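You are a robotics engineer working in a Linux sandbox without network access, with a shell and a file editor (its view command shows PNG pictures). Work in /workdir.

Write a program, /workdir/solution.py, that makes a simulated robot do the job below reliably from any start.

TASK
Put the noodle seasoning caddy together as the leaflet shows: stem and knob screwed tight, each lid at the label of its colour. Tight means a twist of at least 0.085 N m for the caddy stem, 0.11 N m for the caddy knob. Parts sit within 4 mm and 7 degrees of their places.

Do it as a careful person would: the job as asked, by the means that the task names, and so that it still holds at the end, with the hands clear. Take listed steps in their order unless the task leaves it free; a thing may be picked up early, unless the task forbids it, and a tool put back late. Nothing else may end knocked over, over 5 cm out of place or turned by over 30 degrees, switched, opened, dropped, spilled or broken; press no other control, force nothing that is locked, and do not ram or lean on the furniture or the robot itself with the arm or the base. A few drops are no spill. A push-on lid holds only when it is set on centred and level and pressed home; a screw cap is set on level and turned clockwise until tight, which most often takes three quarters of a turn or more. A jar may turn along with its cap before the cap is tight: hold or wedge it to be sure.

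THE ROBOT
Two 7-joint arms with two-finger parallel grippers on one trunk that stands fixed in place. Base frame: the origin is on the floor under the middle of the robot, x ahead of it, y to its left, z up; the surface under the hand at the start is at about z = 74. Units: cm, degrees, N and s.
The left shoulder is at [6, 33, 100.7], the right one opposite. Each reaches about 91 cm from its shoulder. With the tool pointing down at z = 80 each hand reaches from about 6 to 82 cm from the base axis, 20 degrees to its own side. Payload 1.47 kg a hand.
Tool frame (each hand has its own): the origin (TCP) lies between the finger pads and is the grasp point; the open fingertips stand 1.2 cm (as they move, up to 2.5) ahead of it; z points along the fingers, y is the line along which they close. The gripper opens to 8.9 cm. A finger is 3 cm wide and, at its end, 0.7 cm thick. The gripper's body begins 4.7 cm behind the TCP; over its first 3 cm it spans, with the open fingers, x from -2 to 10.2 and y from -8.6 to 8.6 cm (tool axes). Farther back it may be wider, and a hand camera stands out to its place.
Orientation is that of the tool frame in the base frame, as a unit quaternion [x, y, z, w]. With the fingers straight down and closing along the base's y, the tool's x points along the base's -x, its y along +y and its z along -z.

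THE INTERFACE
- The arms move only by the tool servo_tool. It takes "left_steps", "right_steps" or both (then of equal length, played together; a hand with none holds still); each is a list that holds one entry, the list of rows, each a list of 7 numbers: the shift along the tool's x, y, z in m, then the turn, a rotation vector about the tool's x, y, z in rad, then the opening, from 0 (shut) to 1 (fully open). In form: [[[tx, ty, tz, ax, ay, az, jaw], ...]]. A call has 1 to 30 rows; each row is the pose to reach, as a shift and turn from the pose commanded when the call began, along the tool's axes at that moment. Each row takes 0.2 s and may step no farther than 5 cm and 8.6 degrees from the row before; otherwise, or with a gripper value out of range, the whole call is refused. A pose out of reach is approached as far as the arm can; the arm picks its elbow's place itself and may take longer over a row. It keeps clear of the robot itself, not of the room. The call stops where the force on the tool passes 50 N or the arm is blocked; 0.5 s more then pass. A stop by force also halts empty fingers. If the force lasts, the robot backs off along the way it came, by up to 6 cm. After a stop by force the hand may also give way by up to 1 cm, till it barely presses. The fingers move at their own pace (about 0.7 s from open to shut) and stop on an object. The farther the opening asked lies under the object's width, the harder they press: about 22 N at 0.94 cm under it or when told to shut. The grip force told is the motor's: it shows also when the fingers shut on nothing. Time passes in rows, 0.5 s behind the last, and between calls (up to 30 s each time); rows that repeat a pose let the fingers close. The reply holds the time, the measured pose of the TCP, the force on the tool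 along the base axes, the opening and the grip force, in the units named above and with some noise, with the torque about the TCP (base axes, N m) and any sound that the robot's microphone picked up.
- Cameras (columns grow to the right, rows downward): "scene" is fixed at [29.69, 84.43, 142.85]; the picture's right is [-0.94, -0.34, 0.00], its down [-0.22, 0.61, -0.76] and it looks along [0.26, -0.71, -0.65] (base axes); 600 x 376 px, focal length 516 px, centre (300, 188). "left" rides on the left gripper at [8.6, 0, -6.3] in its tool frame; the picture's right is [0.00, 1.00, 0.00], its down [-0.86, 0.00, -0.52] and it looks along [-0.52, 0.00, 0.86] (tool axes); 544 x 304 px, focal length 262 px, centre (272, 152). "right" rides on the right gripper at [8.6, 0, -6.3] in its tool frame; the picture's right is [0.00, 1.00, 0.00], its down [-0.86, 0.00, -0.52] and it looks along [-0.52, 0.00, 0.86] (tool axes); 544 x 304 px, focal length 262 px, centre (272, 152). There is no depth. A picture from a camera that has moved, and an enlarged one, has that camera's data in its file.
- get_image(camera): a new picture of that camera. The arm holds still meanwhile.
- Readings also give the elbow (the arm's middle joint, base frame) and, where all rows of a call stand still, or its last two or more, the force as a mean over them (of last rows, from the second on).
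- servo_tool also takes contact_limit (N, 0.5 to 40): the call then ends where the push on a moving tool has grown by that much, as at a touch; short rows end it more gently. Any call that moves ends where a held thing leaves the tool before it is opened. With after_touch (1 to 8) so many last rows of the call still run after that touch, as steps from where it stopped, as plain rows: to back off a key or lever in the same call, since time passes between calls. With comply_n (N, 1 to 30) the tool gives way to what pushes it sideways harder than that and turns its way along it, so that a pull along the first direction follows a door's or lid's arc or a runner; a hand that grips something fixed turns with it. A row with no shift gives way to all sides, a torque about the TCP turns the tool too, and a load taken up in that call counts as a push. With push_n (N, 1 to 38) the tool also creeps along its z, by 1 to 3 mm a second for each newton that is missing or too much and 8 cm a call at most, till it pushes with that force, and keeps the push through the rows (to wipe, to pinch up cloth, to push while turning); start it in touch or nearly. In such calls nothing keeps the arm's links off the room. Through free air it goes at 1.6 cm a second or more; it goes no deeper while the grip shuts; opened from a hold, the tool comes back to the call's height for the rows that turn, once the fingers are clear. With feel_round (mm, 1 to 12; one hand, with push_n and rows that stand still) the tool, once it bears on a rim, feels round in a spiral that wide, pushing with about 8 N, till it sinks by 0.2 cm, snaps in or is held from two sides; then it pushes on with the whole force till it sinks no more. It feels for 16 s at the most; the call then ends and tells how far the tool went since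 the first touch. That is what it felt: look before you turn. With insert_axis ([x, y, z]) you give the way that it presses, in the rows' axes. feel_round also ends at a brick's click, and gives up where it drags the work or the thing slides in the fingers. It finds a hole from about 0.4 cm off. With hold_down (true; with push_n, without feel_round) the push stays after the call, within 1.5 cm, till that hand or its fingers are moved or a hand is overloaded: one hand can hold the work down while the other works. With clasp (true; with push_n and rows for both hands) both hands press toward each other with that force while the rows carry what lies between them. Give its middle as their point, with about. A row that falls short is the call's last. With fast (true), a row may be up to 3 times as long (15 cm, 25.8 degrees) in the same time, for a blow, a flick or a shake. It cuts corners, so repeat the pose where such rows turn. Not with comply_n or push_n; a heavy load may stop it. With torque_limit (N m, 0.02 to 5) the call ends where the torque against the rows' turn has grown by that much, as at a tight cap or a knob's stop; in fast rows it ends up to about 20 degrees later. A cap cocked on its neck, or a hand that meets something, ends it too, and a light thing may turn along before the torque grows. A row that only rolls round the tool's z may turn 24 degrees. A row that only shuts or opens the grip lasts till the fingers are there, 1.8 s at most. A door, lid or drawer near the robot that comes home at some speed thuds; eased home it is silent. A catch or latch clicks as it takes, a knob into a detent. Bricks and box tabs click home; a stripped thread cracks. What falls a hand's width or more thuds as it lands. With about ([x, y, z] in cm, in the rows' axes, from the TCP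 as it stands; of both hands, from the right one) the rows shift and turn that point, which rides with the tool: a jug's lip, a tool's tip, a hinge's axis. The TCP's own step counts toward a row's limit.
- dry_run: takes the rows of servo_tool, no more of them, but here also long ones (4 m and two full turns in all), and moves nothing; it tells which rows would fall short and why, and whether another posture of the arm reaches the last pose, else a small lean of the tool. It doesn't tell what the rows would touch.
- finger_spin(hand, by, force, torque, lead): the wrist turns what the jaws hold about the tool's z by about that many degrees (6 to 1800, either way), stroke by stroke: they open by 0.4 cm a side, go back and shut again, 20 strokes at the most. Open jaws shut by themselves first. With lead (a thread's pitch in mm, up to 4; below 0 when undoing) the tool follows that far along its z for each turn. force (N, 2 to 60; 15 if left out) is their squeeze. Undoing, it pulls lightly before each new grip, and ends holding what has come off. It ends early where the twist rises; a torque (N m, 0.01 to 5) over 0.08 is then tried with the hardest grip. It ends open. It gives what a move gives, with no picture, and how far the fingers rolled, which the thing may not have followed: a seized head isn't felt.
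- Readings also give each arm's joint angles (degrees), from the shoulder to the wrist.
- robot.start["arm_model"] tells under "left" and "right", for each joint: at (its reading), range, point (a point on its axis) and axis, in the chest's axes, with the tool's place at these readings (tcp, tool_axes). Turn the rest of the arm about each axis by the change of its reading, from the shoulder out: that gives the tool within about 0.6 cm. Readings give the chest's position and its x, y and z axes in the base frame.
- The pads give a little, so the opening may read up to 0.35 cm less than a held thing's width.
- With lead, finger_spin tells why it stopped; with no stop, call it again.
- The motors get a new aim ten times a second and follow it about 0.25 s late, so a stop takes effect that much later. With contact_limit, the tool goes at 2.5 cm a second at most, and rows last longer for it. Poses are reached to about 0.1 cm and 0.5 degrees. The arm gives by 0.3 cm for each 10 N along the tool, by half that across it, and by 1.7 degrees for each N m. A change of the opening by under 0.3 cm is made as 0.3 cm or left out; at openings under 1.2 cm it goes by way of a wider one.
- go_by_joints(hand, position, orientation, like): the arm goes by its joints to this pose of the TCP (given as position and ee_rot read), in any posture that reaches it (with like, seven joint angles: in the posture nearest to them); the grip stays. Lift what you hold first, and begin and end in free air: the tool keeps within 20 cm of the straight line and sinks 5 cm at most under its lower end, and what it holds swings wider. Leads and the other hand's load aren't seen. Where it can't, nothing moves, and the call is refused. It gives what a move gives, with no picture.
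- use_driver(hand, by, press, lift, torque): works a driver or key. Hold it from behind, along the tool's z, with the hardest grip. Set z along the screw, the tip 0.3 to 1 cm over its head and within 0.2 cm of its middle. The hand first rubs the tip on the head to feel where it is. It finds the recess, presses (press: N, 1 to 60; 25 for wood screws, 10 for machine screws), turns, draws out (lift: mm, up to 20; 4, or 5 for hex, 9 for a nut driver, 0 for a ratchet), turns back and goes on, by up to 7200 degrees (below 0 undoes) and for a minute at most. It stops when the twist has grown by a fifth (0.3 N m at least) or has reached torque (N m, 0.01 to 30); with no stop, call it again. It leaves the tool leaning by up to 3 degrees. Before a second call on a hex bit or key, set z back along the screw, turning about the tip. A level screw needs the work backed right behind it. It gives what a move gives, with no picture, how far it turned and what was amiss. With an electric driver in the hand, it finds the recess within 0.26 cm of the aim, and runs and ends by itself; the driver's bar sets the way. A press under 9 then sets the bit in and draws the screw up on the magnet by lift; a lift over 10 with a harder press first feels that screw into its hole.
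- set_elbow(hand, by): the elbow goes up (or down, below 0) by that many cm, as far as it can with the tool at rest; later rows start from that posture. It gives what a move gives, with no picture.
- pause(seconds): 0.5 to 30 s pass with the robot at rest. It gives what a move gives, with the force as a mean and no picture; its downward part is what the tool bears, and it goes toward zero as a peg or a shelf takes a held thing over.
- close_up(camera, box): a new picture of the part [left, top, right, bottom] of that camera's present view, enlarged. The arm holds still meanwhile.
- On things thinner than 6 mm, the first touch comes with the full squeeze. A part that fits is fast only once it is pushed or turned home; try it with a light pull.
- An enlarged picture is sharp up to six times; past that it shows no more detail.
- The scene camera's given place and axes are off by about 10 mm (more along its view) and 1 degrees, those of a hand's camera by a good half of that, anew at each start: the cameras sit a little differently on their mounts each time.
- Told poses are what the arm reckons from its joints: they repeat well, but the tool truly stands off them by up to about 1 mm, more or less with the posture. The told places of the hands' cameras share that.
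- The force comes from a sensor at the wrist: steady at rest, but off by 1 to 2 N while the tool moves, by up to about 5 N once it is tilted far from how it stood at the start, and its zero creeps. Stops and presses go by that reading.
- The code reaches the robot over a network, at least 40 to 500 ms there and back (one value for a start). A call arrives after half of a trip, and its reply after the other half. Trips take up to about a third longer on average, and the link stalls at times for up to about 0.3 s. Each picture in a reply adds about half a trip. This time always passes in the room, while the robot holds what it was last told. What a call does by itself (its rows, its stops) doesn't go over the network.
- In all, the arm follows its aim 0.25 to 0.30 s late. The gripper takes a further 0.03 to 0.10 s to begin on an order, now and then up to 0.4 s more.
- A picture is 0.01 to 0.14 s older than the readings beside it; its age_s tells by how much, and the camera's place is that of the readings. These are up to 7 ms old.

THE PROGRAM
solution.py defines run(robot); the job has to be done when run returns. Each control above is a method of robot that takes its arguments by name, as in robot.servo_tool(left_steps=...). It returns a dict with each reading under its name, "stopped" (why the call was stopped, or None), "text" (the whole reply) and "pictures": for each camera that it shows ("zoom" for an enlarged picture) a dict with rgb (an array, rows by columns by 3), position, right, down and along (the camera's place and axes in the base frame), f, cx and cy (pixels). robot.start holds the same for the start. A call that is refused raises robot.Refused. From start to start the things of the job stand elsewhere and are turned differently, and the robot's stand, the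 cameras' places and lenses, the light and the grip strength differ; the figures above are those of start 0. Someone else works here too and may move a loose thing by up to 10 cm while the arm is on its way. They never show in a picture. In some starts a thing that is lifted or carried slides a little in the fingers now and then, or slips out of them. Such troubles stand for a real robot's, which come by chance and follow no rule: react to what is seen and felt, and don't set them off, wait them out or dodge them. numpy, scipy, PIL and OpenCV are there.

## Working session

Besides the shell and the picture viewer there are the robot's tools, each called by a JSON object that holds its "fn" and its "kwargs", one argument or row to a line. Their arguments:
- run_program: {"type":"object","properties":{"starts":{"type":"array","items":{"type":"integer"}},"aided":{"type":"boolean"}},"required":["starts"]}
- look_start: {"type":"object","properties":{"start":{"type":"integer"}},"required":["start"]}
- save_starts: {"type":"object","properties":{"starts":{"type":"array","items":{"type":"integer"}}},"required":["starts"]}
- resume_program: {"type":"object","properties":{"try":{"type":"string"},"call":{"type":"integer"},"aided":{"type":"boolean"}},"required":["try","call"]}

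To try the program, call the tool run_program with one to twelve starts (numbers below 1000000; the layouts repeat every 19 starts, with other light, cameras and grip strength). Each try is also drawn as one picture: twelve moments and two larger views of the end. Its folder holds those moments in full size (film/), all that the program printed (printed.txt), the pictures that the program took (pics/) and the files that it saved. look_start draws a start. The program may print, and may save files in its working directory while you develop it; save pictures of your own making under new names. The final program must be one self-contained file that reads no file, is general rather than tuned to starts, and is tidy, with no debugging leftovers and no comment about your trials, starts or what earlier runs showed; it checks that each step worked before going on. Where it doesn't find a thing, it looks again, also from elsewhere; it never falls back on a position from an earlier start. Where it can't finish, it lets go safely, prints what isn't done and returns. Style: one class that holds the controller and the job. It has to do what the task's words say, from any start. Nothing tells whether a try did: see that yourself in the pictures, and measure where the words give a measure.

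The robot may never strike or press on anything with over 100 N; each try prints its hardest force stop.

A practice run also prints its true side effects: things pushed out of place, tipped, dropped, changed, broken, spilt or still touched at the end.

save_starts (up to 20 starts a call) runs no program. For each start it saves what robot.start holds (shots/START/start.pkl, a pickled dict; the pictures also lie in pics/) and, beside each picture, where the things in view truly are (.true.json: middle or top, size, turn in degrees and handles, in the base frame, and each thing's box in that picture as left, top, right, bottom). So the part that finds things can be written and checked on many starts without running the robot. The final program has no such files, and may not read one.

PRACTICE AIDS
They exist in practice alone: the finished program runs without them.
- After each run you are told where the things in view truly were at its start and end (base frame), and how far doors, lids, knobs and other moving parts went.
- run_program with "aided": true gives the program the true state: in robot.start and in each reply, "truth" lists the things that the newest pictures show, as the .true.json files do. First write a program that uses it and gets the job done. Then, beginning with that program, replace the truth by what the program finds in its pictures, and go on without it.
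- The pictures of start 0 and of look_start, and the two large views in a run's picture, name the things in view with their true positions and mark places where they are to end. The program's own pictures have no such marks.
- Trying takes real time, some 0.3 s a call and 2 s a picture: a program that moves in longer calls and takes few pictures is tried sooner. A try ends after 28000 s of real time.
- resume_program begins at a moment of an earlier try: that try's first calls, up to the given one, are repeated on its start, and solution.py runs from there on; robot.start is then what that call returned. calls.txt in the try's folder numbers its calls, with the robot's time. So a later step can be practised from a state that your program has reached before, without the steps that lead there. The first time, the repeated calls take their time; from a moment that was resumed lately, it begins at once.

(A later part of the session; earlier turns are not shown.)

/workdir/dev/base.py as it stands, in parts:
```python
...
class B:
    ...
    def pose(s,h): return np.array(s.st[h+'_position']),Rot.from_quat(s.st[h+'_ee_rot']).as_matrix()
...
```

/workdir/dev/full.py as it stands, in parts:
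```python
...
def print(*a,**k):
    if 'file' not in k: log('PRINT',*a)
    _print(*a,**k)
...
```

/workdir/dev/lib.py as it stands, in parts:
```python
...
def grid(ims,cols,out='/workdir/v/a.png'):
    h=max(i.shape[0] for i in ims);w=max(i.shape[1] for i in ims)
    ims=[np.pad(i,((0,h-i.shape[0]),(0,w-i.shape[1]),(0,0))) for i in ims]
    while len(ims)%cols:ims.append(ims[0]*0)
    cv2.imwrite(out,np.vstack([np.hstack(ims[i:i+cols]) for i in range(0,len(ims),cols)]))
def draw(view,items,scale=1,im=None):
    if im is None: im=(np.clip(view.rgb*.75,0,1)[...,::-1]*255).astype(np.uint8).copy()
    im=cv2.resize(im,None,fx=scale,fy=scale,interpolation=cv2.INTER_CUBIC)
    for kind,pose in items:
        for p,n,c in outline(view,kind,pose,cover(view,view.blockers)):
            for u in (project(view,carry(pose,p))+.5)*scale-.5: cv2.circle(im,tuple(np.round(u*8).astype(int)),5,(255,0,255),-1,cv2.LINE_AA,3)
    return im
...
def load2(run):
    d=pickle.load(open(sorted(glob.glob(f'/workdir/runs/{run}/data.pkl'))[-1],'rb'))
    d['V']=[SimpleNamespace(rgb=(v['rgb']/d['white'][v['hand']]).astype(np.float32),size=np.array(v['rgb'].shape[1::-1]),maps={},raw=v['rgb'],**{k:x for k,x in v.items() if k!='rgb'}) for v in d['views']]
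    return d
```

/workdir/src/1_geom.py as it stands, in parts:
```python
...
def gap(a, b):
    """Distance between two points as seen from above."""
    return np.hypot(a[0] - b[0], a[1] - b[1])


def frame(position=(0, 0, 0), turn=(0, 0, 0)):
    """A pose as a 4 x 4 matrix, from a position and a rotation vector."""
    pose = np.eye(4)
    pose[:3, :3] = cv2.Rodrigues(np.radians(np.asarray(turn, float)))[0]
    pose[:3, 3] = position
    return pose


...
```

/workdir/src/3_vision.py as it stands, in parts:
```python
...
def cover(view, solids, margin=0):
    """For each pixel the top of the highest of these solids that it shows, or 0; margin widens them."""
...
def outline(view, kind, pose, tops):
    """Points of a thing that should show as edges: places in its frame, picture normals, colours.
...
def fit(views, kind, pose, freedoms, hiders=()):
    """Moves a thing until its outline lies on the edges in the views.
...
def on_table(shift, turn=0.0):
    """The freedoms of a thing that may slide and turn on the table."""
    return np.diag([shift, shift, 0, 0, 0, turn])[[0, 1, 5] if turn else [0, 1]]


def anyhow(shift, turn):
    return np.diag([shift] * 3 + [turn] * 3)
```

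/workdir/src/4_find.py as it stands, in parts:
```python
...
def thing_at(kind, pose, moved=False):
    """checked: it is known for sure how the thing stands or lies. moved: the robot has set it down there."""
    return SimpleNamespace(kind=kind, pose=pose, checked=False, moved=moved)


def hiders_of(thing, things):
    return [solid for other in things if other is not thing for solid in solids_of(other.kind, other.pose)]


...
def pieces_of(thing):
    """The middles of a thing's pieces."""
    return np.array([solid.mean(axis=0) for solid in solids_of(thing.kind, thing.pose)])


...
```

{"fn": "run_program", "kwargs": {
  "starts": [126,127,128,132,133,134,135,136],
  "aided": true
}}

```text
start 126: the program ran to its end; ended at 1612 s after 731 calls; force stops 0; side effects: none; picture: runs/033_start126/film.png
truly, at the start (base frame, cm): caddy tray middle [56.7, 26.2, 75.5], turned -93.0 degrees; seasoning pot middle [57.1, 42.4, 77.4], turned 75.0 degrees; red pot lid middle [59.9, 0.1, 74.8], turned 100.0 degrees; stopper spoon middle [63.9, 6.5, 75.2], turned -175.0 degrees; seasoning pot middle [71.1, 50.7, 77.4], turned -35.0 degrees; yellow pot lid middle [44.4, 7.9, 74.8], turned -99.0 degrees; stopper spoon middle [67.5, -12.9, 74.9], turned -165.0 degrees; seasoning pot middle [41.1, 25.3, 77.4], turned 160.0 degrees; blue pot lid middle [46.3, -3.7, 74.8], turned 177.0 degrees; stopper spoon middle [54.4, -9.4, 74.9], turned 144.0 degrees; seasoning pot middle [56.4, 56.0, 77.4], turned 84.0 degrees; green pot lid middle [55.5, 10.6, 74.8], turned -152.0 degrees; stopper spoon middle [72.6, 6.3, 75.2], turned -95.0 degrees; caddy stem middle [74.8, 10.2, 80.3], turned -116.0 degrees; caddy knob middle [73.9, 31.6, 75.7], turned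 65.0 degrees; spoon block middle [73.2, -7.9, 77.9], turned -92.0 degrees
truly, at the end (base frame, cm): caddy tray middle [56.6, 26.2, 75.5], turned -95.0 degrees; seasoning pot middle [57.1, 42.4, 77.4], turned 75.0 degrees; red pot lid middle [59.9, 0.1, 74.8], turned 100.0 degrees; stopper spoon middle [63.9, 6.5, 75.2], turned -175.0 degrees; seasoning pot middle [71.1, 50.7, 77.4], turned -35.0 degrees; yellow pot lid middle [44.4, 7.9, 74.8], turned -99.0 degrees; stopper spoon middle [67.5, -12.9, 74.9], turned -165.0 degrees; seasoning pot middle [41.1, 25.3, 77.4], turned 160.0 degrees; blue pot lid middle [46.3, -3.7, 74.8], turned 177.0 degrees; seasoning pot middle [56.4, 56.0, 77.4], turned 84.0 degrees; green pot lid middle [55.5, 10.6, 74.8], turned -152.0 degrees; stopper spoon middle [72.6, 6.3, 75.2], turned -95.0 degrees; caddy stem middle [56.6, 26.2, 81.9], turned 13.0 degrees; caddy knob middle [60.8, 22.3, 77.3], turned -168.0 degrees; leaflet middle [90.6, 20.9, 87.3], turned -95.0 degrees
Setback: provoked drop
Setback: the knob isn't where it seemed to be
Setback: the knob isn't where it seemed to be
Setback: the knob isn't where it seemed to be
Setback: the knob isn't where it seemed to be
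Setback: the knob isn't where it seemed to be
Setback: the spoon isn't where it seemed to be
enough 1

start 127: the program ran to its end; ended at 1128 s after 466 calls; force stops 0; side effects: none; picture: runs/033_start127/film.png
truly, at the start (base frame, cm): caddy tray middle [50.4, 27.8, 75.5], turned -3.0 degrees; seasoning pot middle [43.5, 45.4, 77.4], turned 46.0 degrees; red pot lid middle [47.4, 0.5, 74.8], turned -143.0 degrees; stopper spoon middle [45.3, -16.4, 74.9], turned 7.0 degrees; seasoning pot middle [34.4, 34.4, 77.4], turned 105.0 degrees; yellow pot lid middle [34.8, 5.7, 74.8], turned 173.0 degrees; stopper spoon middle [51.5, -16.8, 74.9], turned -118.0 degrees; seasoning pot middle [32.5, 45.0, 77.4], turned 24.0 degrees; blue pot lid middle [36.8, -12.7, 74.8], turned 18.0 degrees; stopper spoon middle [65.8, -12.1, 74.9], turned 169.0 degrees; seasoning pot middle [51.6, 57.3, 77.4], turned -174.0 degrees; green pot lid middle [44.8, 10.7, 74.8], turned 26.0 degrees; stopper spoon middle [67.9, 0.5, 74.9], turned -83.0 degrees; caddy stem middle [66.1, 16.3, 80.3], turned -118.0 degrees; caddy knob middle [64.9, 33.3, 75.7], turned 12.0 degrees; spoon block middle [57.3, -6.6, 77.9], turned -100.0 degrees
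truly, at the end (base frame, cm): caddy tray middle [50.4, 28.0, 75.5], turned -5.0 degrees; seasoning pot middle [54.4, 23.4, 79.0], turned 2.0 degrees; red pot lid middle [45.8, 24.1, 82.5], turned 64.0 degrees; stopper spoon middle [45.3, -16.4, 74.9], turned 7.0 degrees; seasoning pot middle [45.7, 24.0, 79.0], turned -30.0 degrees; yellow pot lid middle [34.8, 5.7, 74.8], turned 173.0 degrees; stopper spoon middle [51.5, -16.8, 74.9], turned -118.0 degrees; seasoning pot middle [46.5, 32.7, 79.0], turned -154.0 degrees; blue pot lid middle [36.8, -12.7, 74.8], turned 18.0 degrees; seasoning pot middle [55.1, 31.9, 79.0], turned -169.0 degrees; green pot lid middle [48.9, 16.6, 75.7], turned 45.0 degrees; stopper spoon middle [67.9, 0.5, 74.9], turned -83.0 degrees; caddy stem middle [50.4, 28.0, 81.9], turned 7.0 degrees; caddy knob middle [50.4, 28.0, 88.9], turned 129.0 degrees; spoon block middle [57.3, -6.6, 77.9], turned -100.0 degrees; leaflet middle [81.0, 37.3, 87.3], turned -88.0 degrees
Setback: provoked drop
Setback: provoked drop
enough 7

start 128: the program ran to its end; ended at 1478 s after 535 calls; force stops 0; side effects: nc pot on the floor; picture: runs/033_start128/film.png
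truly, at the start (base frame, cm): caddy tray middle [53.6, 9.5, 75.5], turned 110.0 degrees; seasoning pot middle [33.9, 4.7, 77.4], turned -16.0 degrees; red pot lid middle [49.2, -17.8, 74.8], turned 70.0 degrees; stopper spoon middle [33.1, -24.8, 74.9], turned 143.0 degrees; seasoning pot middle [44.0, 28.8, 77.4], turned 84.0 degrees; yellow pot lid middle [31.7, -4.6, 74.8], turned 146.0 degrees; stopper spoon middle [68.0, -32.7, 74.9], turned -171.0 degrees; seasoning pot middle [66.4, 43.0, 77.4], turned -100.0 degrees; blue pot lid middle [30.9, -14.7, 74.8], turned 120.0 degrees; stopper spoon middle [69.1, -24.9, 74.9], turned 12.0 degrees; seasoning pot middle [42.4, 38.0, 77.4], turned -129.0 degrees; green pot lid middle [49.7, -7.3, 74.8], turned 76.0 degrees; stopper spoon middle [53.0, -31.5, 74.9], turned -168.0 degrees; caddy stem middle [60.1, -6.9, 80.3], turned -79.0 degrees; caddy knob middle [63.5, 32.5, 75.7], turned -8.0 degrees; spoon block middle [59.5, -20.5, 77.9], turned -90.0 degrees
truly, at the end (base frame, cm): caddy tray middle [53.6, 9.8, 75.5], turned 107.0 degrees; red pot lid middle [49.2, -17.8, 74.8], turned 70.0 degrees; stopper spoon middle [33.1, -24.8, 74.9], turned 143.0 degrees; seasoning pot middle [60.1, 30.0, 77.4], turned 72.0 degrees; yellow pot lid middle [31.7, -4.6, 74.8], turned 146.0 degrees; stopper spoon middle [68.0, -32.7, 74.9], turned -171.0 degrees; seasoning pot middle [56.4, 15.2, 79.0], turned 97.0 degrees; blue pot lid middle [30.9, -14.7, 74.8], turned 120.0 degrees; stopper spoon middle [69.1, -24.9, 74.9], turned 12.0 degrees; seasoning pot middle [59.0, 7.0, 79.0], turned 167.0 degrees; green pot lid middle [49.7, -7.3, 74.8], turned 76.0 degrees; stopper spoon middle [53.0, -31.5, 74.9],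 turned -168.0 degrees; caddy stem middle [53.6, 9.8, 81.9], turned 42.0 degrees; caddy knob middle [53.6, 9.8, 88.9], turned 79.0 degrees; leaflet middle [80.5, 12.4, 87.3], turned -99.0 degrees; spoon block middle [59.5, -20.5, 77.9], turned -90.0 degrees
Setback: provoked drop
Setback: provoked drop
Setback: the pot isn't where it seemed to be
enough 4

start 132: the program ran to its end; ended at 1216 s after 528 calls; force stops 0; side effects: none; picture: runs/033_start132/film.png
truly, at the start (base frame, cm): caddy tray middle [50.4, 14.0, 75.5], turned -91.0 degrees; seasoning pot middle [51.2, 46.4, 77.4], turned -179.0 degrees; red pot lid middle [48.4, -19.3, 74.8], turned 30.0 degrees; stopper spoon middle [37.2, -13.9, 74.9], turned -58.0 degrees; seasoning pot middle [46.4, 30.5, 77.4], turned 25.0 degrees; yellow pot lid middle [39.1, -2.0, 74.8], turned 155.0 degrees; seasoning pot middle [59.0, 34.6, 77.4], turned 35.0 degrees; blue pot lid middle [38.1, -23.9, 74.8], turned 28.0 degrees; stopper spoon middle [67.9, 0.4, 74.9], turned -154.0 degrees; seasoning pot middle [69.5, 36.8, 77.4], turned 80.0 degrees; green pot lid middle [49.4, -6.3, 74.8], turned 163.0 degrees; stopper spoon middle [60.0, -35.4, 74.9], turned 95.0 degrees; caddy stem middle [55.6, -13.5, 80.3], turned -109.0 degrees; caddy knob middle [69.5, 27.3, 75.7], turned -72.0 degrees; spoon block middle [64.5, -20.5, 77.9], turned -90.0 degrees
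truly, at the end (base frame, cm): caddy tray middle [50.7, 14.0, 75.5], turned -95.0 degrees; seasoning pot middle [54.6, 9.4, 79.0], turned 148.0 degrees; red pot lid middle [48.4, -19.3, 74.8], turned 30.0 degrees; stopper spoon middle [37.2, -13.9, 74.9], turned -58.0 degrees; seasoning pot middle [46.0, 10.1, 79.0], turned -130.0 degrees; yellow pot lid middle [39.1, -2.0, 74.8], turned 155.0 degrees; seasoning pot middle [55.5, 17.9, 79.0], turned 110.0 degrees; blue pot lid middle [38.1, -23.9, 74.8], turned 28.0 degrees; stopper spoon middle [67.9, 0.4, 74.9], turned -154.0 degrees; seasoning pot middle [46.9, 18.7, 79.0], turned 3.0 degrees; green pot lid middle [54.5, 9.5, 82.5], turned 153.0 degrees; stopper spoon middle [60.0, -35.4, 74.9], turned 95.0 degrees; caddy stem middle [50.7, 14.0, 81.9], turned 26.0 degrees; caddy knob middle [50.7, 14.0, 88.9], turned 61.0 degrees; leaflet middle [87.9, 4.6, 87.3], turned -80.0 degrees; spoon block middle [64.5, -20.5, 77.9], turned -90.0 degrees
Setback: the fingers met something on their way to the pot
Setback: the pot has left the fingers
Setback: the pot has left the fingers
Setback: the green lid has left the fingers
Setback: provoked drop
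enough 7

start 133: the program ran to its end; ended at 1110 s after 424 calls; force stops 0; side effects: none; picture: runs/033_start133/film.png
truly, at the start (base frame, cm): caddy tray middle [52.8, 23.7, 75.5], turned -165.0 degrees; seasoning pot middle [63.8, 40.7, 77.4], turned -61.0 degrees; red pot lid middle [57.6, -9.2, 74.8], turned 119.0 degrees; stopper spoon middle [72.8, 13.1, 74.9], turned 19.0 degrees; seasoning pot middle [72.6, 50.1, 77.4], turned -77.0 degrees; yellow pot lid middle [45.2, 4.9, 74.8], turned 140.0 degrees; stopper spoon middle [44.3, -2.2, 74.9], turned -6.0 degrees; seasoning pot middle [42.4, 40.8, 77.4], turned 139.0 degrees; blue pot lid middle [46.4, -18.7, 74.8], turned 74.0 degrees; stopper spoon middle [72.2, 19.6, 74.9], turned -90.0 degrees; seasoning pot middle [54.7, 43.1, 77.4], turned 101.0 degrees; green pot lid middle [55.5, 5.7, 74.8], turned 82.0 degrees; stopper spoon middle [76.8, -7.9, 74.9], turned -6.0 degrees; caddy stem middle [68.3, 7.3, 80.3], turned -99.0 degrees; caddy knob middle [71.6, 33.6, 75.7], turned -127.0 degrees; spoon block middle [69.5, -10.5, 77.9], turned -90.0 degrees
truly, at the end (base frame, cm): caddy tray middle [52.7, 23.9, 75.5], turned -174.0 degrees; seasoning pot middle [57.5, 20.0, 79.0], turned -115.0 degrees; red pot lid middle [57.6, -9.2, 74.8], turned 119.0 degrees; stopper spoon middle [72.8, 13.1, 74.9], turned 19.0 degrees; seasoning pot middle [72.6, 50.1, 77.4], turned -77.0 degrees; yellow pot lid middle [45.2, 4.9, 74.8], turned 140.0 degrees; stopper spoon middle [44.3, -2.2, 74.9], turned -6.0 degrees; seasoning pot middle [42.4, 40.8, 77.4], turned 139.0 degrees; blue pot lid middle [46.4, -18.7, 74.8], turned 74.0 degrees; stopper spoon middle [73.1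, 13.6, 75.2], turned -81.0 degrees; seasoning pot middle [54.0, 42.0, 77.4], turned 98.0 degrees; green pot lid middle [55.5, 5.7, 74.8], turned 82.0 degrees; caddy stem middle [52.7, 23.9, 81.9], turned 10.0 degrees; caddy knob middle [52.7, 23.9, 88.9], turned -24.0 degrees; leaflet middle [90.1, 27.6, 87.3], turned -90.0 degrees; spoon block middle [69.5, -10.5, 77.9], turned -90.0 degrees
Setback: provoked drop
Setback: provoked drop
enough 3

start 134: the program ran to its end; ended at 1032 s after 454 calls; force stops 0; side effects: none; picture: runs/033_start134/film.png
truly, at the start (base frame, cm): caddy tray middle [57.3, 26.2, 75.5], turned -92.0 degrees; seasoning pot middle [56.6, 43.8, 77.4], turned -10.0 degrees; red pot lid middle [58.6, 0.5, 74.8], turned 142.0 degrees; stopper spoon middle [78.6, -2.9, 74.9], turned 20.0 degrees; seasoning pot middle [41.5, 28.3, 77.4], turned -124.0 degrees; yellow pot lid middle [41.1, 13.5, 74.8], turned -37.0 degrees; stopper spoon middle [66.4, 4.9, 74.9], turned 95.0 degrees; seasoning pot middle [47.3, 47.4, 77.4], turned 83.0 degrees; blue pot lid middle [44.7, 4.8, 74.8], turned -89.0 degrees; stopper spoon middle [77.8, -8.7, 74.9], turned 40.0 degrees; seasoning pot middle [65.0, 57.3, 77.4], turned 112.0 degrees; green pot lid middle [56.8, 8.9, 74.8], turned -93.0 degrees; stopper spoon middle [67.7, -21.0, 74.9], turned -175.0 degrees; caddy stem middle [66.1, 13.1, 80.3], turned -103.0 degrees; caddy knob middle [72.5, 38.8, 75.7], turned -85.0 degrees; spoon block middle [69.5, -5.5, 77.9], turned -90.0 degrees
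truly, at the end (base frame, cm): caddy tray middle [56.8, 26.2, 75.5], turned -95.0 degrees; seasoning pot middle [61.4, 30.2, 79.0], turned 16.0 degrees; red pot lid middle [52.9, 30.9, 82.5], turned -142.0 degrees; seasoning pot middle [52.2, 22.3, 79.0], turned 91.0 degrees; yellow pot lid middle [52.3, 22.4, 82.5], turned 44.0 degrees; seasoning pot middle [60.9, 21.6, 79.0], turned 39.0 degrees; blue pot lid middle [56.9, 15.2, 75.7], turned -172.0 degrees; seasoning pot middle [52.9, 30.9, 79.0], turned -82.0 degrees; green pot lid middle [60.8, 21.6, 82.5], turned -107.0 degrees; stopper spoon middle [67.7, -21.0, 74.9], turned -175.0 degrees; caddy stem middle [56.8, 26.2, 81.9], turned 16.0 degrees; caddy knob middle [56.8, 26.2, 88.9], turned 22.0 degrees; spoon block middle [69.5, -5.5, 77.9], turned -90.0 degrees; leaflet middle [91.0, 37.0, 87.3], turned -78.0 degrees
Setback: provoked drop
Setback: the fingers met something on their way to the yellow lid
Setback: provoked drop
enough 9

start 135: the program ran to its end; ended at 1080 s after 439 calls; force stops 0; side effects: none; picture: runs/033_start135/film.png
truly, at the start (base frame, cm): caddy tray middle [43.4, 19.4, 75.5], turned -94.0 degrees; seasoning pot middle [39.0, 38.5, 77.4], turned -133.0 degrees; red pot lid middle [42.3, -9.5, 74.8], turned 97.0 degrees; stopper spoon middle [60.0, 15.9, 74.9], turned 1.0 degrees; seasoning pot middle [26.0, 28.9, 77.4], turned -84.0 degrees; yellow pot lid middle [27.5, -0.7, 74.8], turned 170.0 degrees; stopper spoon middle [50.8, -23.5, 74.9], turned 37.0 degrees; seasoning pot middle [47.7, 51.1, 77.4], turned 165.0 degrees; blue pot lid middle [32.4, -10.3, 74.8], turned -30.0 degrees; stopper spoon middle [59.5, -3.2, 74.9],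 turned 4.0 degrees; seasoning pot middle [58.7, 53.4, 77.4], turned -133.0 degrees; green pot lid middle [41.5, 0.4, 74.8], turned -13.0 degrees; stopper spoon middle [44.5, -18.6, 75.2], turned -65.0 degrees; caddy stem middle [48.4, 0.6, 80.3], turned -98.0 degrees; caddy knob middle [55.6, 37.2, 75.7], turned 167.0 degrees; spoon block middle [54.5, -10.5, 77.9], turned -90.0 degrees
truly, at the end (base frame, cm): caddy tray middle [43.2, 19.4, 75.5], turned -99.0 degrees; seasoning pot middle [46.8, 14.5, 79.0], turned -172.0 degrees; red pot lid middle [42.3, -9.5, 74.8], turned 97.0 degrees; stopper spoon middle [60.0, 15.9, 74.9], turned 1.0 degrees; seasoning pot middle [48.1, 23.0, 79.0], turned -42.0 degrees; yellow pot lid middle [27.5, -0.7, 74.8], turned 170.0 degrees; seasoning pot middle [38.2, 15.8, 79.0], turned -103.0 degrees; blue pot lid middle [32.4, -10.3, 74.8], turned -30.0 degrees; seasoning pot middle [39.5, 24.4, 79.0], turned -18.0 degrees; green pot lid middle [41.5, 0.4, 74.8], turned -13.0 degrees; caddy stem middle [43.2, 19.4, 81.9], turned 24.0 degrees; caddy knob middle [43.2, 19.4, 88.9], turned -116.0 degrees; leaflet middle [77.7, 30.2, 87.3], turned -100.0 degrees
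Setback: provoked drop
Setback: provoked drop
enough 6

start 136: the program ran to its end; ended at 1344 s after 480 calls; force stops 0; side effects: none; picture: runs/033_start136/film.png
truly, at the start (base frame, cm): caddy tray middle [48.1, 20.3, 75.5], turned -88.0 degrees; seasoning pot middle [40.9, 43.8, 77.4], turned -177.0 degrees; red pot lid middle [45.2, -5.5, 74.8], turned -81.0 degrees; stopper spoon middle [62.8, -7.7, 74.9], turned 63.0 degrees; seasoning pot middle [33.5, 58.8, 77.4], turned -7.0 degrees; yellow pot lid middle [38.5, 6.1, 74.8], turned -89.0 degrees; stopper spoon middle [43.8, -16.6, 74.9], turned 154.0 degrees; seasoning pot middle [30.7, 20.1, 77.4], turned 128.0 degrees; blue pot lid middle [34.4, -6.7, 74.8], turned 173.0 degrees; stopper spoon middle [61.7, 10.9, 74.9], turned -43.0 degrees; seasoning pot middle [53.0, 44.0, 77.4], turned 156.0 degrees; green pot lid middle [51.8, 5.8, 74.8], turned -86.0 degrees; stopper spoon middle [47.6, -9.7, 75.6], turned 14.0 degrees; caddy stem middle [59.5, 5.1, 80.3], turned -88.0 degrees; caddy knob middle [56.6, 34.8, 75.7], turned 151.0 degrees; spoon block middle [56.5, -19.1, 77.9], turned -92.0 degrees
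truly, at the end (base frame, cm): 
Setback: the fingers missed the blue lid
Setback: provoked drop
Setback: provoked drop
enough 9
```

```bash
cd /workdir && cp dev/final_0930.py solution.py; for s in 126 127 128 132 133 134 135 136; do echo == $s; grep -h "PROVOKED\|on caddy \[(\|search_caddy\|PRINT Setback\|  inspect [pk]" runs/033_start$s/log.txt | grep -v "provoked drop"| cut -c1-230; done; cat dev/t52.py dev/sv3.py
```

```text
== 126
[420] PRINT PROVOKED knob at [59.4  27.03 90.68] tray [56.63 26.2 ]
[453] PRINT  on caddy [('caddy knob', [60.8, 22.3, 77.3], 180)]
[534] PRINT search_caddy False ['knob'] 53 []
[534] PRINT Setback: the knob isn't where it seemed to be
[621] PRINT  on caddy [('caddy knob', [60.8, 22.3, 77.3], 180)]
[691] PRINT search_caddy False ['knob'] 75 []
[691] PRINT Setback: the knob isn't where it seemed to be
[809] PRINT  on caddy [('caddy knob', [60.8, 22.3, 77.3], 180)]
[904] PRINT search_caddy False ['knob'] 105 []
[904] PRINT Setback: the knob isn't where it seemed to be
[1025] PRINT  on caddy [('caddy knob', [60.8, 22.3, 77.3], 180)]
[1112] PRINT search_caddy False ['knob'] 135 []
[1112] PRINT Setback: the knob isn't where it seemed to be
[1224] PRINT  on caddy [('caddy knob', [60.8, 22.3, 77.3], 180)]
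[1317] PRINT search_caddy False ['knob'] 165 []
[1317] PRINT Setback: the knob isn't where it seemed to be
[1434] PRINT  on caddy [('caddy knob', [60.8, 22.3, 77.3], 180)]
[1522] PRINT search_caddy True ['knob'] 195 [('knob', array([53.48, 28.98, 77.29]), array([-0.81,  0.12,  0.58]), array([-8.69,  6.89,  0.98]))]
[1522]   inspect knob 198 standing [56.52 -7.42 74.  ] axis [0. 0. 1.] 0.18 err [ -4.28 -29.72  -1.6 ]
[1611] PRINT Setback: the spoon isn't where it seemed to be
== 127
[748] PRINT PROVOKED pot at [46.44 32.69 80.81] tray [50.42 28.03]
[886] PRINT search_caddy True ['pot'] 78 [('pot', array([46.37, 32.81, 75.51]), array([ 0.  , -0.02,  1.  ]), array([-0.12,  0.03, -0.09]))]
[973]   inspect pot 86 standing [57.11 44.69 74.  ] axis [0. 0. 1.] 0.77 err [ 0.01 -0.01  0.  ]
[1040] PRINT PROVOKED green at [49.01 19.21 93.47] tray [50.42 27.94]
[1072] PRINT  on caddy [('green pot lid', [48.9, 16.6, 75.7], 26)]
== 128
[648] PRINT PROVOKED pot at [46.46  5.89 93.55] tray [53.61  9.67]
[807] PRINT search_caddy False ['pot'] 66 []
[915] PRINT PROVOKED pot at [56.38 15.43 82.93] tray [53.53  9.96]
[1077] PRINT search_caddy True ['pot'] 100 [('pot', array([56.57, 15.19, 75.48]), array([-0.03,  0.  ,  1.  ]), array([-0.02,  0.1 , -0.12]))]
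[1151] PRINT search_caddy False ['pot'] 106 [('pot', array([56.57, 15.19, 75.48]), array([-0.03,  0.  ,  1.  ]), array([-0.02,  0.1 , -0.12]))]
[1151] PRINT Setback: the pot isn't where it seemed to be
[1333] PRINT search_caddy True ['pot', 'pot'] 134 [('pot', array([56.58, 15.23, 75.49]), array([-0.03, -0.  ,  1.  ]), array([-0.01,  0.12, -0.12]))]
[1428]   inspect pot 142 standing [59.99 30.02 74.  ] axis [0. 0. 1.] 0.78 err [-0.11  0.02  0.  ]
== 132
[585] PRINT Setback: the fingers met something on their way to the pot
[639]   inspect pot 51 standing [49.63 40.95 74.  ] axis [0. 0. 1.] 0.78 err [-0.07  0.05  0.  ]
[698] PRINT Setback: the pot has left the fingers
[751]   inspect pot 67 standing [46.78 30.78 74.  ] axis [0. 0. 1.] 0.79 err [-0.02 -0.02  0.  ]
[866] PRINT Setback: the pot has left the fingers
[921]   inspect pot 87 upturned [73.21 33.62 80.8 ] axis [ 0. -0. -1.] 0.68 err [-0.09 -0.08 -0.  ]
[966]   inspect pot 92 lying [63.17 33.21 76.7 ] axis [-0.5   0.86  0.  ] 0.72 err [-0.14  0.04  0.  ]
[1020]   inspect pot 97 standing [72.08 30.07 74.  ] axis [0. 0. 1.] 0.73 err [-0.02  0.07  0.  ]
[1090] PRINT Setback: the green lid has left the fingers
[1159] PRINT PROVOKED green at [54.68  9.42 93.48] tray [50.76 14.02]
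== 133
[414] PRINT PROVOKED knob at [58.54 26.8  90.06] tray [52.8  23.72]
[462]   inspect knob 46 lying [70.17 22.37 75.04] axis [-0.88  0.27  0.4 ] 0.97 err [-0.02  0.03  0.03]
[524]   inspect knob 53 standing [69.01 33.16 74.  ] axis [0. 0. 1.] 0.90 err [-0.09 -0.04  0.  ]
[765] PRINT PROVOKED pot at [58.   20.78 81.54] tray [52.71 23.9 ]
[914] PRINT search_caddy True ['pot'] 85 [('pot', array([57.76, 20.6 , 77.26]), array([-0.49, -0.6 ,  0.64]), array([ 0.01, -0.14, -0.28]))]
[914] PRINT  on caddy [('seasoning pot', [56.1, 18.7, 79.7], 52)]
[996]   inspect pot 93 lying [72.19 29.8  76.7 ] axis [-0.52 -0.86  0.  ] 0.60 err [ 0.03 -0.01  0.  ]
[1068]   inspect pot 98 standing [53.96 41.96 74.  ] axis [0. 0. 1.] 0.73 err [-0.04 -0.04  0.  ]
== 134
[794] PRINT PROVOKED blue at [54.68 19.61 93.49] tray [56.74 26.25]
[826] PRINT  on caddy [('blue pot lid', [56.9, 15.2, 75.7], 158)]
[898] PRINT Setback: the fingers met something on their way to the yellow lid
[927] PRINT  on caddy [('blue pot lid', [56.9, 15.2, 75.7], 158)]
[981] PRINT PROVOKED yellow at [51.97 22.14 89.49] tray [56.64 26.17]
[1012] PRINT  on caddy [('blue pot lid', [56.9, 15.2, 75.7], 158)]
== 135
[675] PRINT PROVOKED pot at [45.98 26.65 93.85] tray [43.18 19.39]
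[729]   inspect pot 59 standing [35.85 47.51 74.  ] axis [0. 0. 1.] 0.73 err [0.05 0.01 0.  ]
[804] PRINT PROVOKED pot at [39.49 24.37 84.54] tray [43.12 19.42]
[945] PRINT search_caddy True ['pot'] 90 [('pot', array([39.54, 24.65, 75.39]), array([-0.01, -0.06,  1.  ]), array([ 0.01,  0.14, -0.21]))]
[1036]   inspect pot 98 standing [57.28 33.1  74.  ] axis [0. 0. 1.] 0.64 err [ 0.08 -0.    0.  ]
== 136
[1020] PRINT Setback: the fingers missed the blue lid
[1102] PRINT PROVOKED blue at [48.7  14.63 93.52] tray [47.8  20.47]
[1272] PRINT PROVOKED yellow at [43.43 16.16 86.95] tray [47.77 20.47]
import sys,re,time;sys.path.insert(0,'dev')
from lib import *
def sample(a):
    r,i,kind=a.split(':');d=load2('031_start'+r);i=int(i);V=d['V'][i:i+4]
    things=[thing_at(*t) for t in V[0].things];tray=things[0]
    tray.pose=fit(V,'tray',tray.pose,on_table(.4,2),hiders_of(tray,things)).pose
    caddy=[t for t in things if gap(t.pose[:,3],tray.pose[:,3])<8]
    T=[(t['centre'],t['tilt']) for v in V for t in v.truth if kindof(t['name'])==kind and gap(t['centre'],tray.pose[:,3])<16 and not any(c.kind==kind and gap(c.pose[:,3],t['centre'])<1 for c in caddy)]
    return V,kind,tray,caddy,T[:1]
def search(views,kind,tray,caddy):
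    sky=skyline([p for t in caddy for p in columns(t)])[0];hiders=hiders_of(tray,caddy)
    turns=[np.eye(4),frame(turn=(180,0,0))]+[frame(turn=tilt*heading(yaw)) for tilt in (40,90,140) for yaw in range(0,360,30)]
    if kind=='pot':turns=[t for t in turns if t[2,2]>0.1 or abs(t[2,2])<.1 and t[0,2]+.01*t[1,2]>0]
    starts=[]
    for place in carry(tray.pose,lattice(*[np.linspace(-8.66,8.66,7)]*2,[0])):
        for turn in turns:
            pose=shifted(turn,place-heart_of(thing_at(kind,turn)));P=carry(pose,corners_of(kind))
            cells=np.round((P[:,:2]-FINE_CORNER)/FINE).astype(int)
            starts.append(shifted(pose,((sky[tuple(cells.T)]-P[:,2]).max()-.5)*UP))
    fits=[fit(views,kind,s,anyhow(.8,8),hiders) for s in starts if height_of(kind,s)<10]
    return fits,hiders
if __name__=='__main__':
  for a in sys.argv[1:]:
    V,kind,tray,caddy,T=sample(a);t0=time.time()
    fits,hiders=search(V,kind,tray,caddy)
    print(a,len(fits),round(time.time()-t0),'truth',T)
    fits.sort(key=lambda f:-f.support*min(1,sum(len(m[1]) for m in f.matches)/150))
    pickle.dump([(f.pose,f.support,f.proof) for f in fits],open(f'/tmp/s_{a}.pkl','wb'))
    for f in fits[:3]:
        g=fit(V,kind,f.pose,anyhow(.2,3),hiders)
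        print('  ',heart_of(thing_at(kind,g.pose)),round(angle_between(g.pose[:3,2],UP)),f'{f.support:.2f} {f.proof:.2f} -> {g.support:.2f} {g.proof:.2f}',sum(len(m[1]) for m in g.matches))
import sys;sys.path.insert(0,'dev')
from lib import *
ims=[]
for a in sys.argv[1:]:
    r,i=a.split(':');d=load2(r)
    for k in range(4):
        im=cv2.resize(d['V'][int(i)+k].raw[...,::-1],(435,243));cv2.putText(im,a,(4,14),0,.5,(0,0,255),1);ims.append(im)
grid(ims,4)
```

```bash
cd /workdir && python dev/sv3.py 033_start126:53 033_start126:195 033_start133:85 && cat src/2_shapes.py | sed -n 1,78p
```

```text
# ---------------------------------------------------------------- the parts

PAINTS = ("red", "yellow", "green", "blue")
PARTS = ("stem", "knob", *["pot"] * 4, *PAINTS, *["spoon"] * 4)
TRAY_TOP, STEM_SHOULDER, POT_HEIGHT, LID_PLUG, LID_HEIGHT = 1.6, 11.5, 6.8, 0.7, 1.6
SPOON_LENGTH, SPOON_HEAD = 7.0, 2.0
RINGS = lattice((-4.33, 4.33), (-4.33, 4.33), [TRAY_TOP])
LABELS = lattice((-4.3, 4.3), (-8.5, 8.5), [TRAY_TOP])
LEAFLET_FACE = frame(turn=(0, -62, 0))
LEAFLET_PLAN = carry(LEAFLET_FACE, [(1.2, -10.8, 0), (1.2, -19.9, 0), (10.4, -19.9, 0), (10.4, -10.8, 0)])


def shape(solids, marks=()):
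    """Convex solids and flat outlines with their colours. An outline has its colour on its left."""
    return SimpleNamespace(solids=solids, marks=marks)


def lid_shape(paint):
    return shape([(paint, lathe((2.15, 0), (2.35, 0.2), (2.35, LID_PLUG))),
                  (paint, lathe((2.75, LID_PLUG), (2.75, 1.5), (2.65, LID_HEIGHT)))],
                 [("hole", circle(0.93, 1.45))])


SHAPES = {
    "tray": shape([("wood", lattice((-9.03, 9.03), (-9.84, 9.84), (0.8, 1.2)))],
                  [("shine", bead + ring) for ring in RINGS for bead in (circle(3.14, 1.2), circle(2.84, 0.95)[::-1])]),
    "block": shape([("wood", lattice((-9, 9), (-3, 3), (0, 7.8)))]),
    "leaflet": shape([("paper", np.array([(x, y, z) for x, z in ((0, 0), (14, 26.5), (19.3, 0)) for y in (-21, 21)]))],
                     [("wood", LEAFLET_PLAN[::-1])]),
    "stem": shape([("metal", lathe((1.4, 0), (1.4, 0.35))),
                   ("metal", lathe((0.8, 0.35), (0.8, STEM_SHOULDER))),
                   ("metal", lathe((0.28, STEM_SHOULDER), (0.28, 12.4)))]),
    "knob": shape([("wood", lathe((1.2, 0), (1.2, 1.0))),
                   ("wood", lathe((1.2, 1.0), (1.8, 1.5), (1.8, 2.9), (1.3, 3.4)))]),
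    "pot": shape([("glass", lathe((2.7, 0), (2.7, POT_HEIGHT)))],
                 [("glass", circle(2.45, POT_HEIGHT)[::-1])]),
    "spoon": shape([("wood", lathe((1.25, 0), (1.25, 1.7), (0.95, SPOON_HEAD))),
                    ("wood", lathe((0.6, -0.8), (0.85, -0.55), (0.85, 0))),
                    ("metal", lathe((0.16, -5.1), (0.16, -0.8))),
                    ("metal", lathe((0.2, -SPOON_LENGTH), (0.55, -6.75), (0.73, -6.2), (0.62, -5.65), (0.2, -5.1)))]),
    **{paint: lid_shape(paint) for paint in PAINTS},
}


# How a part lies on its side: the height of its origin, and how steeply its axis rises.
# A lid that is let go so tips over to stand the right way up.
LYING = {"spoon": (1.24, 8), "stem": (1.42, -3), "knob": (1.8, 0), "pot": (2.7, 0), **dict.fromkeys(PAINTS, (3.2, 15))}
STANCES = {"spoon": ["lying"], "stem": ["standing", "lying"], "knob": ["standing", "lying", "upturned"],
           "pot": ["standing", "lying", "upturned"], **dict.fromkeys(PAINTS, ["standing", "upturned"])}


def name_of(kind):
    return f"{kind} lid" if kind in PAINTS else kind


def corners_of(kind):
    return np.vstack([solid for _, solid in SHAPES[kind].solids])


def turned_over(kind):
    """The half turn that swaps a part's two ends."""
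    return frame(corners_of(kind)[:, 2].max() * UP, (180, 0, 0))


def resting_pose(kind, stance, x=0, y=0, yaw=0):
    """How a thing rests on the table. One that lies has its lower end toward yaw."""
    pose = frame((x, y, TABLE), yaw * UP)
    if stance == "lying":
        height, slope = LYING[kind]
        return pose @ frame(height * UP, (0, slope - 90, 0))
    return pose @ turned_over(kind) if stance == "upturned" else pose


def stance_of(thing):
    if thing.kind == "spoon" or abs(thing.pose[2, 2]) < 0.7:
        return "lying"
    return "standing" if thing.pose[2, 2] > 0 else "upturned"
```

View /workdir/v/a.png

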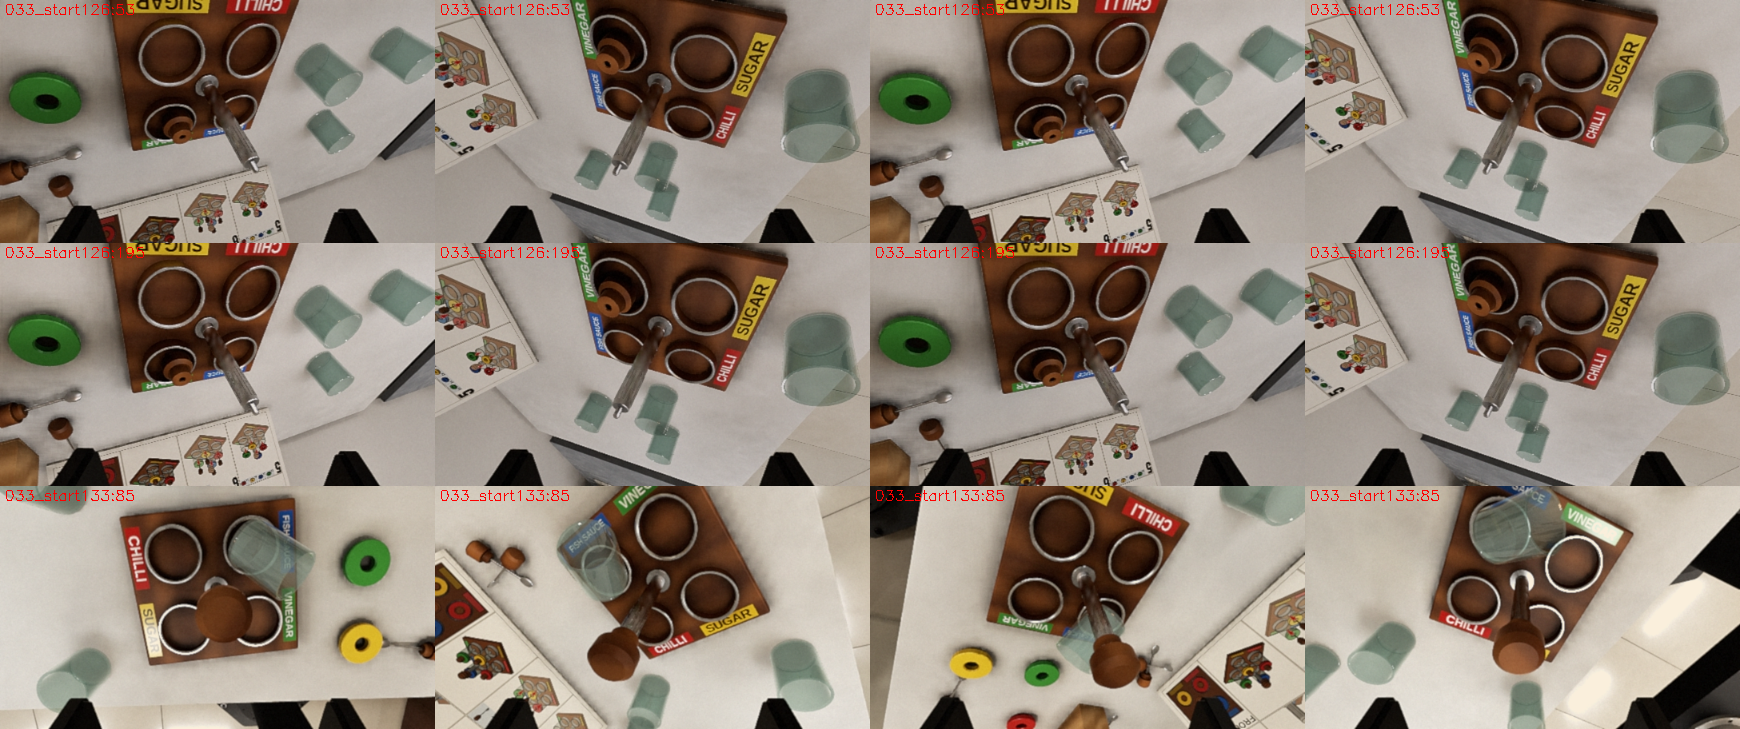

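```bash
cd /workdir && cat dev/lib.py | head -40; cat src/3_vision.py | sed -n 60,217p
```

```text
import glob,pickle,sys,json
import numpy as np
np.set_printoptions(precision=2,suppress=True,linewidth=150)
for f in sorted(glob.glob('/workdir/src/[1-6]_*.py')): exec(compile(open(f).read(),f,'exec'))
def grid(ims,cols,out='/workdir/v/a.png'):
    h=max(i.shape[0] for i in ims);w=max(i.shape[1] for i in ims)
    ims=[np.pad(i,((0,h-i.shape[0]),(0,w-i.shape[1]),(0,0))) for i in ims]
    while len(ims)%cols:ims.append(ims[0]*0)
    cv2.imwrite(out,np.vstack([np.hstack(ims[i:i+cols]) for i in range(0,len(ims),cols)]))
def draw(view,items,scale=1,im=None):
    if im is None: im=(np.clip(view.rgb*.75,0,1)[...,::-1]*255).astype(np.uint8).copy()
    im=cv2.resize(im,None,fx=scale,fy=scale,interpolation=cv2.INTER_CUBIC)
    for kind,pose in items:
        for p,n,c in outline(view,kind,pose,cover(view,view.blockers)):
            for u in (project(view,carry(pose,p))+.5)*scale-.5: cv2.circle(im,tuple(np.round(u*8).astype(int)),5,(255,0,255),-1,cv2.LINE_AA,3)
    return im
def load(run):
    D,T,white=pickle.load(open(glob.glob(f'/workdir/runs/*_start{run}/data.pkl')[0],'rb'))
    for d in D:
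        d['view']=SimpleNamespace(rgb=(d['rgb']/white[d['hand']]).astype(np.float32),told=d['told'],pose=d['told'].copy(),f=d['f'],centre=d['centre'],size=np.array(d['rgb'].shape[1::-1]),blockers=d['blockers'],hand=d['hand'],maps={})
    return D,T

def kindof(n):
    for k in PAINTS+('tray','stem','knob','block','leaflet','spoon','pot'):
        if k in n:return k
def load2(run):
    d=pickle.load(open(sorted(glob.glob(f'/workdir/runs/{run}/data.pkl'))[-1],'rb'))
    d['V']=[SimpleNamespace(rgb=(v['rgb']/d['white'][v['hand']]).astype(np.float32),size=np.array(v['rgb'].shape[1::-1]),maps={},raw=v['rgb'],**{k:x for k,x in v.items() if k!='rgb'}) for v in d['views']]
    return d
def in_front(view, solid):
    """The corners of what lies in front of the camera of a convex solid."""
    depth = (solid - view.pose[:3, 3]) @ view.pose[:3, 2] - 0.5
    seen = depth >= 0
    share = depth[seen, None] / (depth[seen, None] - depth[~seen])
    cuts = solid[seen, None] + share[..., None] * (solid[~seen] - solid[seen, None])
    return np.vstack([solid[seen], cuts.reshape(-1, 3)])


def cover(view, solids, margin=0):
    """For each pixel the top of the highest of these solids that it shows, or 0; margin widens them."""
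    tops = np.zeros(view.size[::-1], np.float32)
    for solid in sorted(solids, key=lambda solid: solid[:, 2].max()):
        corners = in_front(view, solid)
        if len(corners):
            hull = cv2.convexHull(np.round(project(view, corners).clip(-2e4, 2e4)).astype(np.int32))
            cv2.fillConvexPoly(tops, hull, solid[:, 2].max())
            cv2.polylines(tops, [hull], True, solid[:, 2].max(), int(2 * margin + 1))
    return tops


def solids_of(kind, pose):
    return [carry(pose, solid) for _, solid in SHAPES[kind].solids]


def hidden_under(view, kind, pose, hiders):
    """For each pixel the height under which the hand, or a solid that isn't behind the thing, hides it."""
    ray, margin = pose[:3, 3] - view.pose[:3, 3], 1 + view.f / 150
    farthest = (np.vstack(solids_of(kind, pose)) @ ray).max()
    nearer = [solid for solid in hiders if (solid @ ray).min() < farthest]
    return 2 * cover(view, view.blockers, margin) + cover(view, nearer, margin)


def outline(view, kind, pose, tops):
    """Points of a thing that should show as edges: places in its frame, picture normals, colours.

    tops holds for each pixel the height under which something else hides it.
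    """
    form = SHAPES[kind]
    spacing = max(2.5, 0.15 * pixels_per_cm(view, pose[:3, 3]))
    flat = [project(view, solid).astype(np.float32) for solid in solids_of(kind, pose)]
    orders = [cv2.convexHull(pixels, clockwise=True, returnPoints=False)[:, 0] for pixels in flat]
    loops = [(colour, solid[order]) for (colour, solid), order in zip(form.solids, orders)]
    found = []
    for index, (colour, loop) in enumerate(loops + list(form.marks)):
        loop = np.vstack([loop, loop[:1]])
        steps = np.diff(project(view, carry(pose, loop)), axis=0)
        run = np.r_[0, np.cumsum(np.linalg.norm(steps, axis=1))]
        stations = np.linspace(0, run[-1], int(np.clip(run[-1] / spacing, 8, 160)), endpoint=False)
        points = np.column_stack([np.interp(stations, run, column) for column in loop.T])
        edges = np.minimum(np.searchsorted(run, stations, "right") - 1, len(steps) - 1)
        normals = unit(steps[edges] @ [[0, 1], [-1, 0]])
        places = carry(pose, points)
        pixels = project(view, places)
        keep = in_picture(view, pixels, 2)
        keep[keep] = tops[tuple(np.round(pixels[keep]).astype(int).T[::-1])] < places[keep, 2] + 0.15
        for other, order in enumerate(orders):
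            if other != index < len(loops):
                keep[keep] = [cv2.pointPolygonTest(flat[other][order], tuple(pixel), True) < -0.5
                              for pixel in pixels[keep] + normals[keep]]
        if keep.any():
            found.append((points[keep], normals[keep], colour))
    return found


def edge_strength(view, pixels, normals, colour, reach):
    """For each pixel, how much of an edge of that colour lies at each half pixel along its normal."""
    offsets = np.arange(-2 * reach - 5, 2 * reach + 6) / 2
    places = (pixels[:, None] + offsets[:, None] * normals[:, None]).astype(np.float32)
    side = (0.7 * normals @ [[0, 1], [-1, 0]]).astype(np.float32)[:, None]
    rgb = sum(cv2.remap(view.rgb, places + k * side, None, cv2.INTER_LINEAR, borderMode=cv2.BORDER_REPLICATE)
              for k in (-1, 0, 1)) / 3
    change = rgb[:, 6:-4] - rgb[:, 4:-6]
    alike = likeness(colour, rgb)
    inner, outer = np.maximum(alike[:, :-10], alike[:, 2:-8]), np.minimum(alike[:, 10:], alike[:, 8:-2])
    if colour in ("metal", "paper"):
        return np.abs(change).max(axis=2) * (0.3 + 0.7 * inner)
    if colour == "shine":
        return np.maximum(-change.min(axis=2), 0) * (0.15 + 0.85 * inner * (1 - outer))
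    if colour == "hole":
        return np.maximum(change.max(axis=2), 0)
    if colour == "glass":
        tint = np.maximum(change[..., 0] - 0.6 * change[..., 1], 0) * 4 * (0.15 + 0.85 * inner)
        return np.maximum(tint, 0.4 * np.abs(change).min(axis=2))
    return np.abs(change).max(axis=2) * (0.1 + 0.9 * inner * (1 - outer))


def fit(views, kind, pose, freedoms, hiders=()):
    """Moves a thing until its outline lies on the edges in the views.

    freedoms holds one row for each way it may move: the likely shift and turn (base axes, about
    its origin). Gives the pose, the matches, and the share of the outline that found an edge: all
    told (support), and with its points counted by how much they tell about the freedoms (proof).
    """
    freedoms = np.asarray(freedoms, float)

    def placed(amounts):
        motion = amounts @ freedoms
        result = frame(turn=motion[3:]) @ pose
        result[:3, 3] = pose[:3, 3] + motion[:3]
        return result

    views = [view for view in views if in_picture(view, project(view, pose[:3, 3]), -60)]
    masks = [hidden_under(view, kind, pose, hiders) for view in views]
    amounts = np.zeros(len(freedoms))
    draws = np.random.default_rng(0).normal(size=(1200, len(freedoms))).clip(-2.5, 2.5)
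    for doubt in (1.0, 0.35, 0.1, 0.0, 0.0):
        here, nudged = placed(amounts), [placed(amounts + 0.01 * way) for way in np.eye(len(freedoms))]
        groups = []
        for view, mask in zip(views, masks):
            for points, normals, colour in outline(view, kind, here, mask):
                pixels = project(view, carry(here, points))
                slopes = np.column_stack([((project(view, carry(other, points)) - pixels) * normals).sum(axis=1)
                                          for other in nudged]) / 0.01
                groups.append((view, points, normals, colour, pixels, slopes))
        if sum(len(group[1]) for group in groups) < 12:
            return SimpleNamespace(pose=pose, support=0.0, proof=0.0, matches=[])
        slopes = np.vstack([group[5] for group in groups])
        typical = np.percentile(np.linalg.norm(slopes, axis=1), 80)
        reach = int(min(2.5 * doubt * typical, 70)) + 3
        strength = np.vstack([edge_strength(view, pixels, normals, colour, reach)
                              for view, _, normals, colour, pixels, _ in groups]).astype(np.float32)
        rows = np.arange(len(strength))
        if doubt:
            votes = cv2.GaussianBlur(strength / (strength + 0.08), (0, 1), max(1.0, 0.5 * doubt * typical))
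            votes[:, [0, -1]] = np.median(votes)
            every = rows[::1 + len(rows) // 600]
            columns = np.round(2 * (doubt * draws @ slopes[every].T + reach)).astype(int).clip(0, 4 * reach)
            scores = votes[every, columns].mean(axis=1) * (1 - 0.01 * ((amounts + doubt * draws) ** 2).mean(axis=1))
            amounts = amounts + doubt * draws[np.argsort(scores)[-5:]].mean(axis=0)
            continue
        peak = 1 + (strength * np.hanning(4 * reach + 9)[4:-4])[:, 1:-1].argmax(axis=1)
        before, top, after = (strength[rows, peak + k] for k in (-1, 0, 1))
        offsets = (peak + ((after - before) / (2 * np.maximum(2 * top - before - after, 1e-4))).clip(-1, 1)) / 2 - reach
        weights = top / (top + 0.05)
        step = least_squares(lambda s: np.r_[weights * (slopes @ s - offsets), 0.5 * (amounts + s)],
                             0 * amounts, loss="cauchy", f_scale=0.6).x
        amounts = amounts + step
    good = (np.abs(slopes @ step - offsets) < 1.5) & (top > 0.025)
    matches, first = [], 0
    for view, points, normals, _, pixels, _ in groups:
        span = slice(first, first + len(points))
        first += len(points)
        seen = pixels + offsets[span, None] * normals
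        matches.append((view, points[good[span]], normals[good[span]], seen[good[span]]))
    proof = np.mean((good * weights) @ abs(slopes) / (abs(slopes).sum(axis=0) + 1e-6))
    return SimpleNamespace(pose=placed(amounts), support=good.mean(), proof=proof, matches=matches)


def on_table(shift, turn=0.0):
    """The freedoms of a thing that may slide and turn on the table."""
    return np.diag([shift, shift, 0, 0, 0, turn])[[0, 1, 5] if turn else [0, 1]]


def anyhow(shift, turn):
    return np.diag([shift] * 3 + [turn] * 3)
```

```bash
cd /workdir && cat > dev/t53.py <<'E'
import sys,time;sys.path.insert(0,'dev')
from lib import *
def sample(a):
    r,i,kind=a.split(':');d=load2(r);i=int(i);V=d['V'][i:i+4]
    things=[thing_at(*t) for t in V[0].things];tray=things[0]
    tray.pose=fit(V,'tray',tray.pose,on_table(.4,2),hiders_of(tray,things)).pose
    caddy=[t for t in things if gap(t.pose[:,3],tray.pose[:,3])<8]
    return V,kind,tray,caddy
V,kind,tray,caddy=sample('033_start126:53:knob')
hid=hiders_of(tray,caddy)
p=frame((60.8,22.3,79.0),(180,0,0))
for fr in (anyhow(.2,3),anyhow(.8,8)):
    f=fit(V,'knob',p,fr,hid);print(f.pose[:3,3],f.pose[:3,2],f.support,f.proof,sum(len(m[1]) for m in f.matches))
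print([ (t.kind,t.pose[:3,3]) for t in caddy])
print(pieces_of(tray), [sum(len(o[0]) for o in outline(v,'knob',p,cover(v,v.blockers))) for v in V])
grid([draw(v,[('knob',f.pose)],1.5) for v in V[:2]],2)
E
python dev/t53.py
```

```text
[60.88 21.97 79.02] [-0.01  0.   -1.  ] 0.5042372881355932 0.3696489655153529 119
[60.87 21.97 79.02] [-0.  0. -1.] 0.48717948717948717 0.36421369659601077 114
[('tray', array([56.75, 26.1 , 74.  ])), ('stem', array([56.52, 26.18, 75.6 ]))]
[[56.75 26.1  75.  ]] [53, 64, 53, 64]
```

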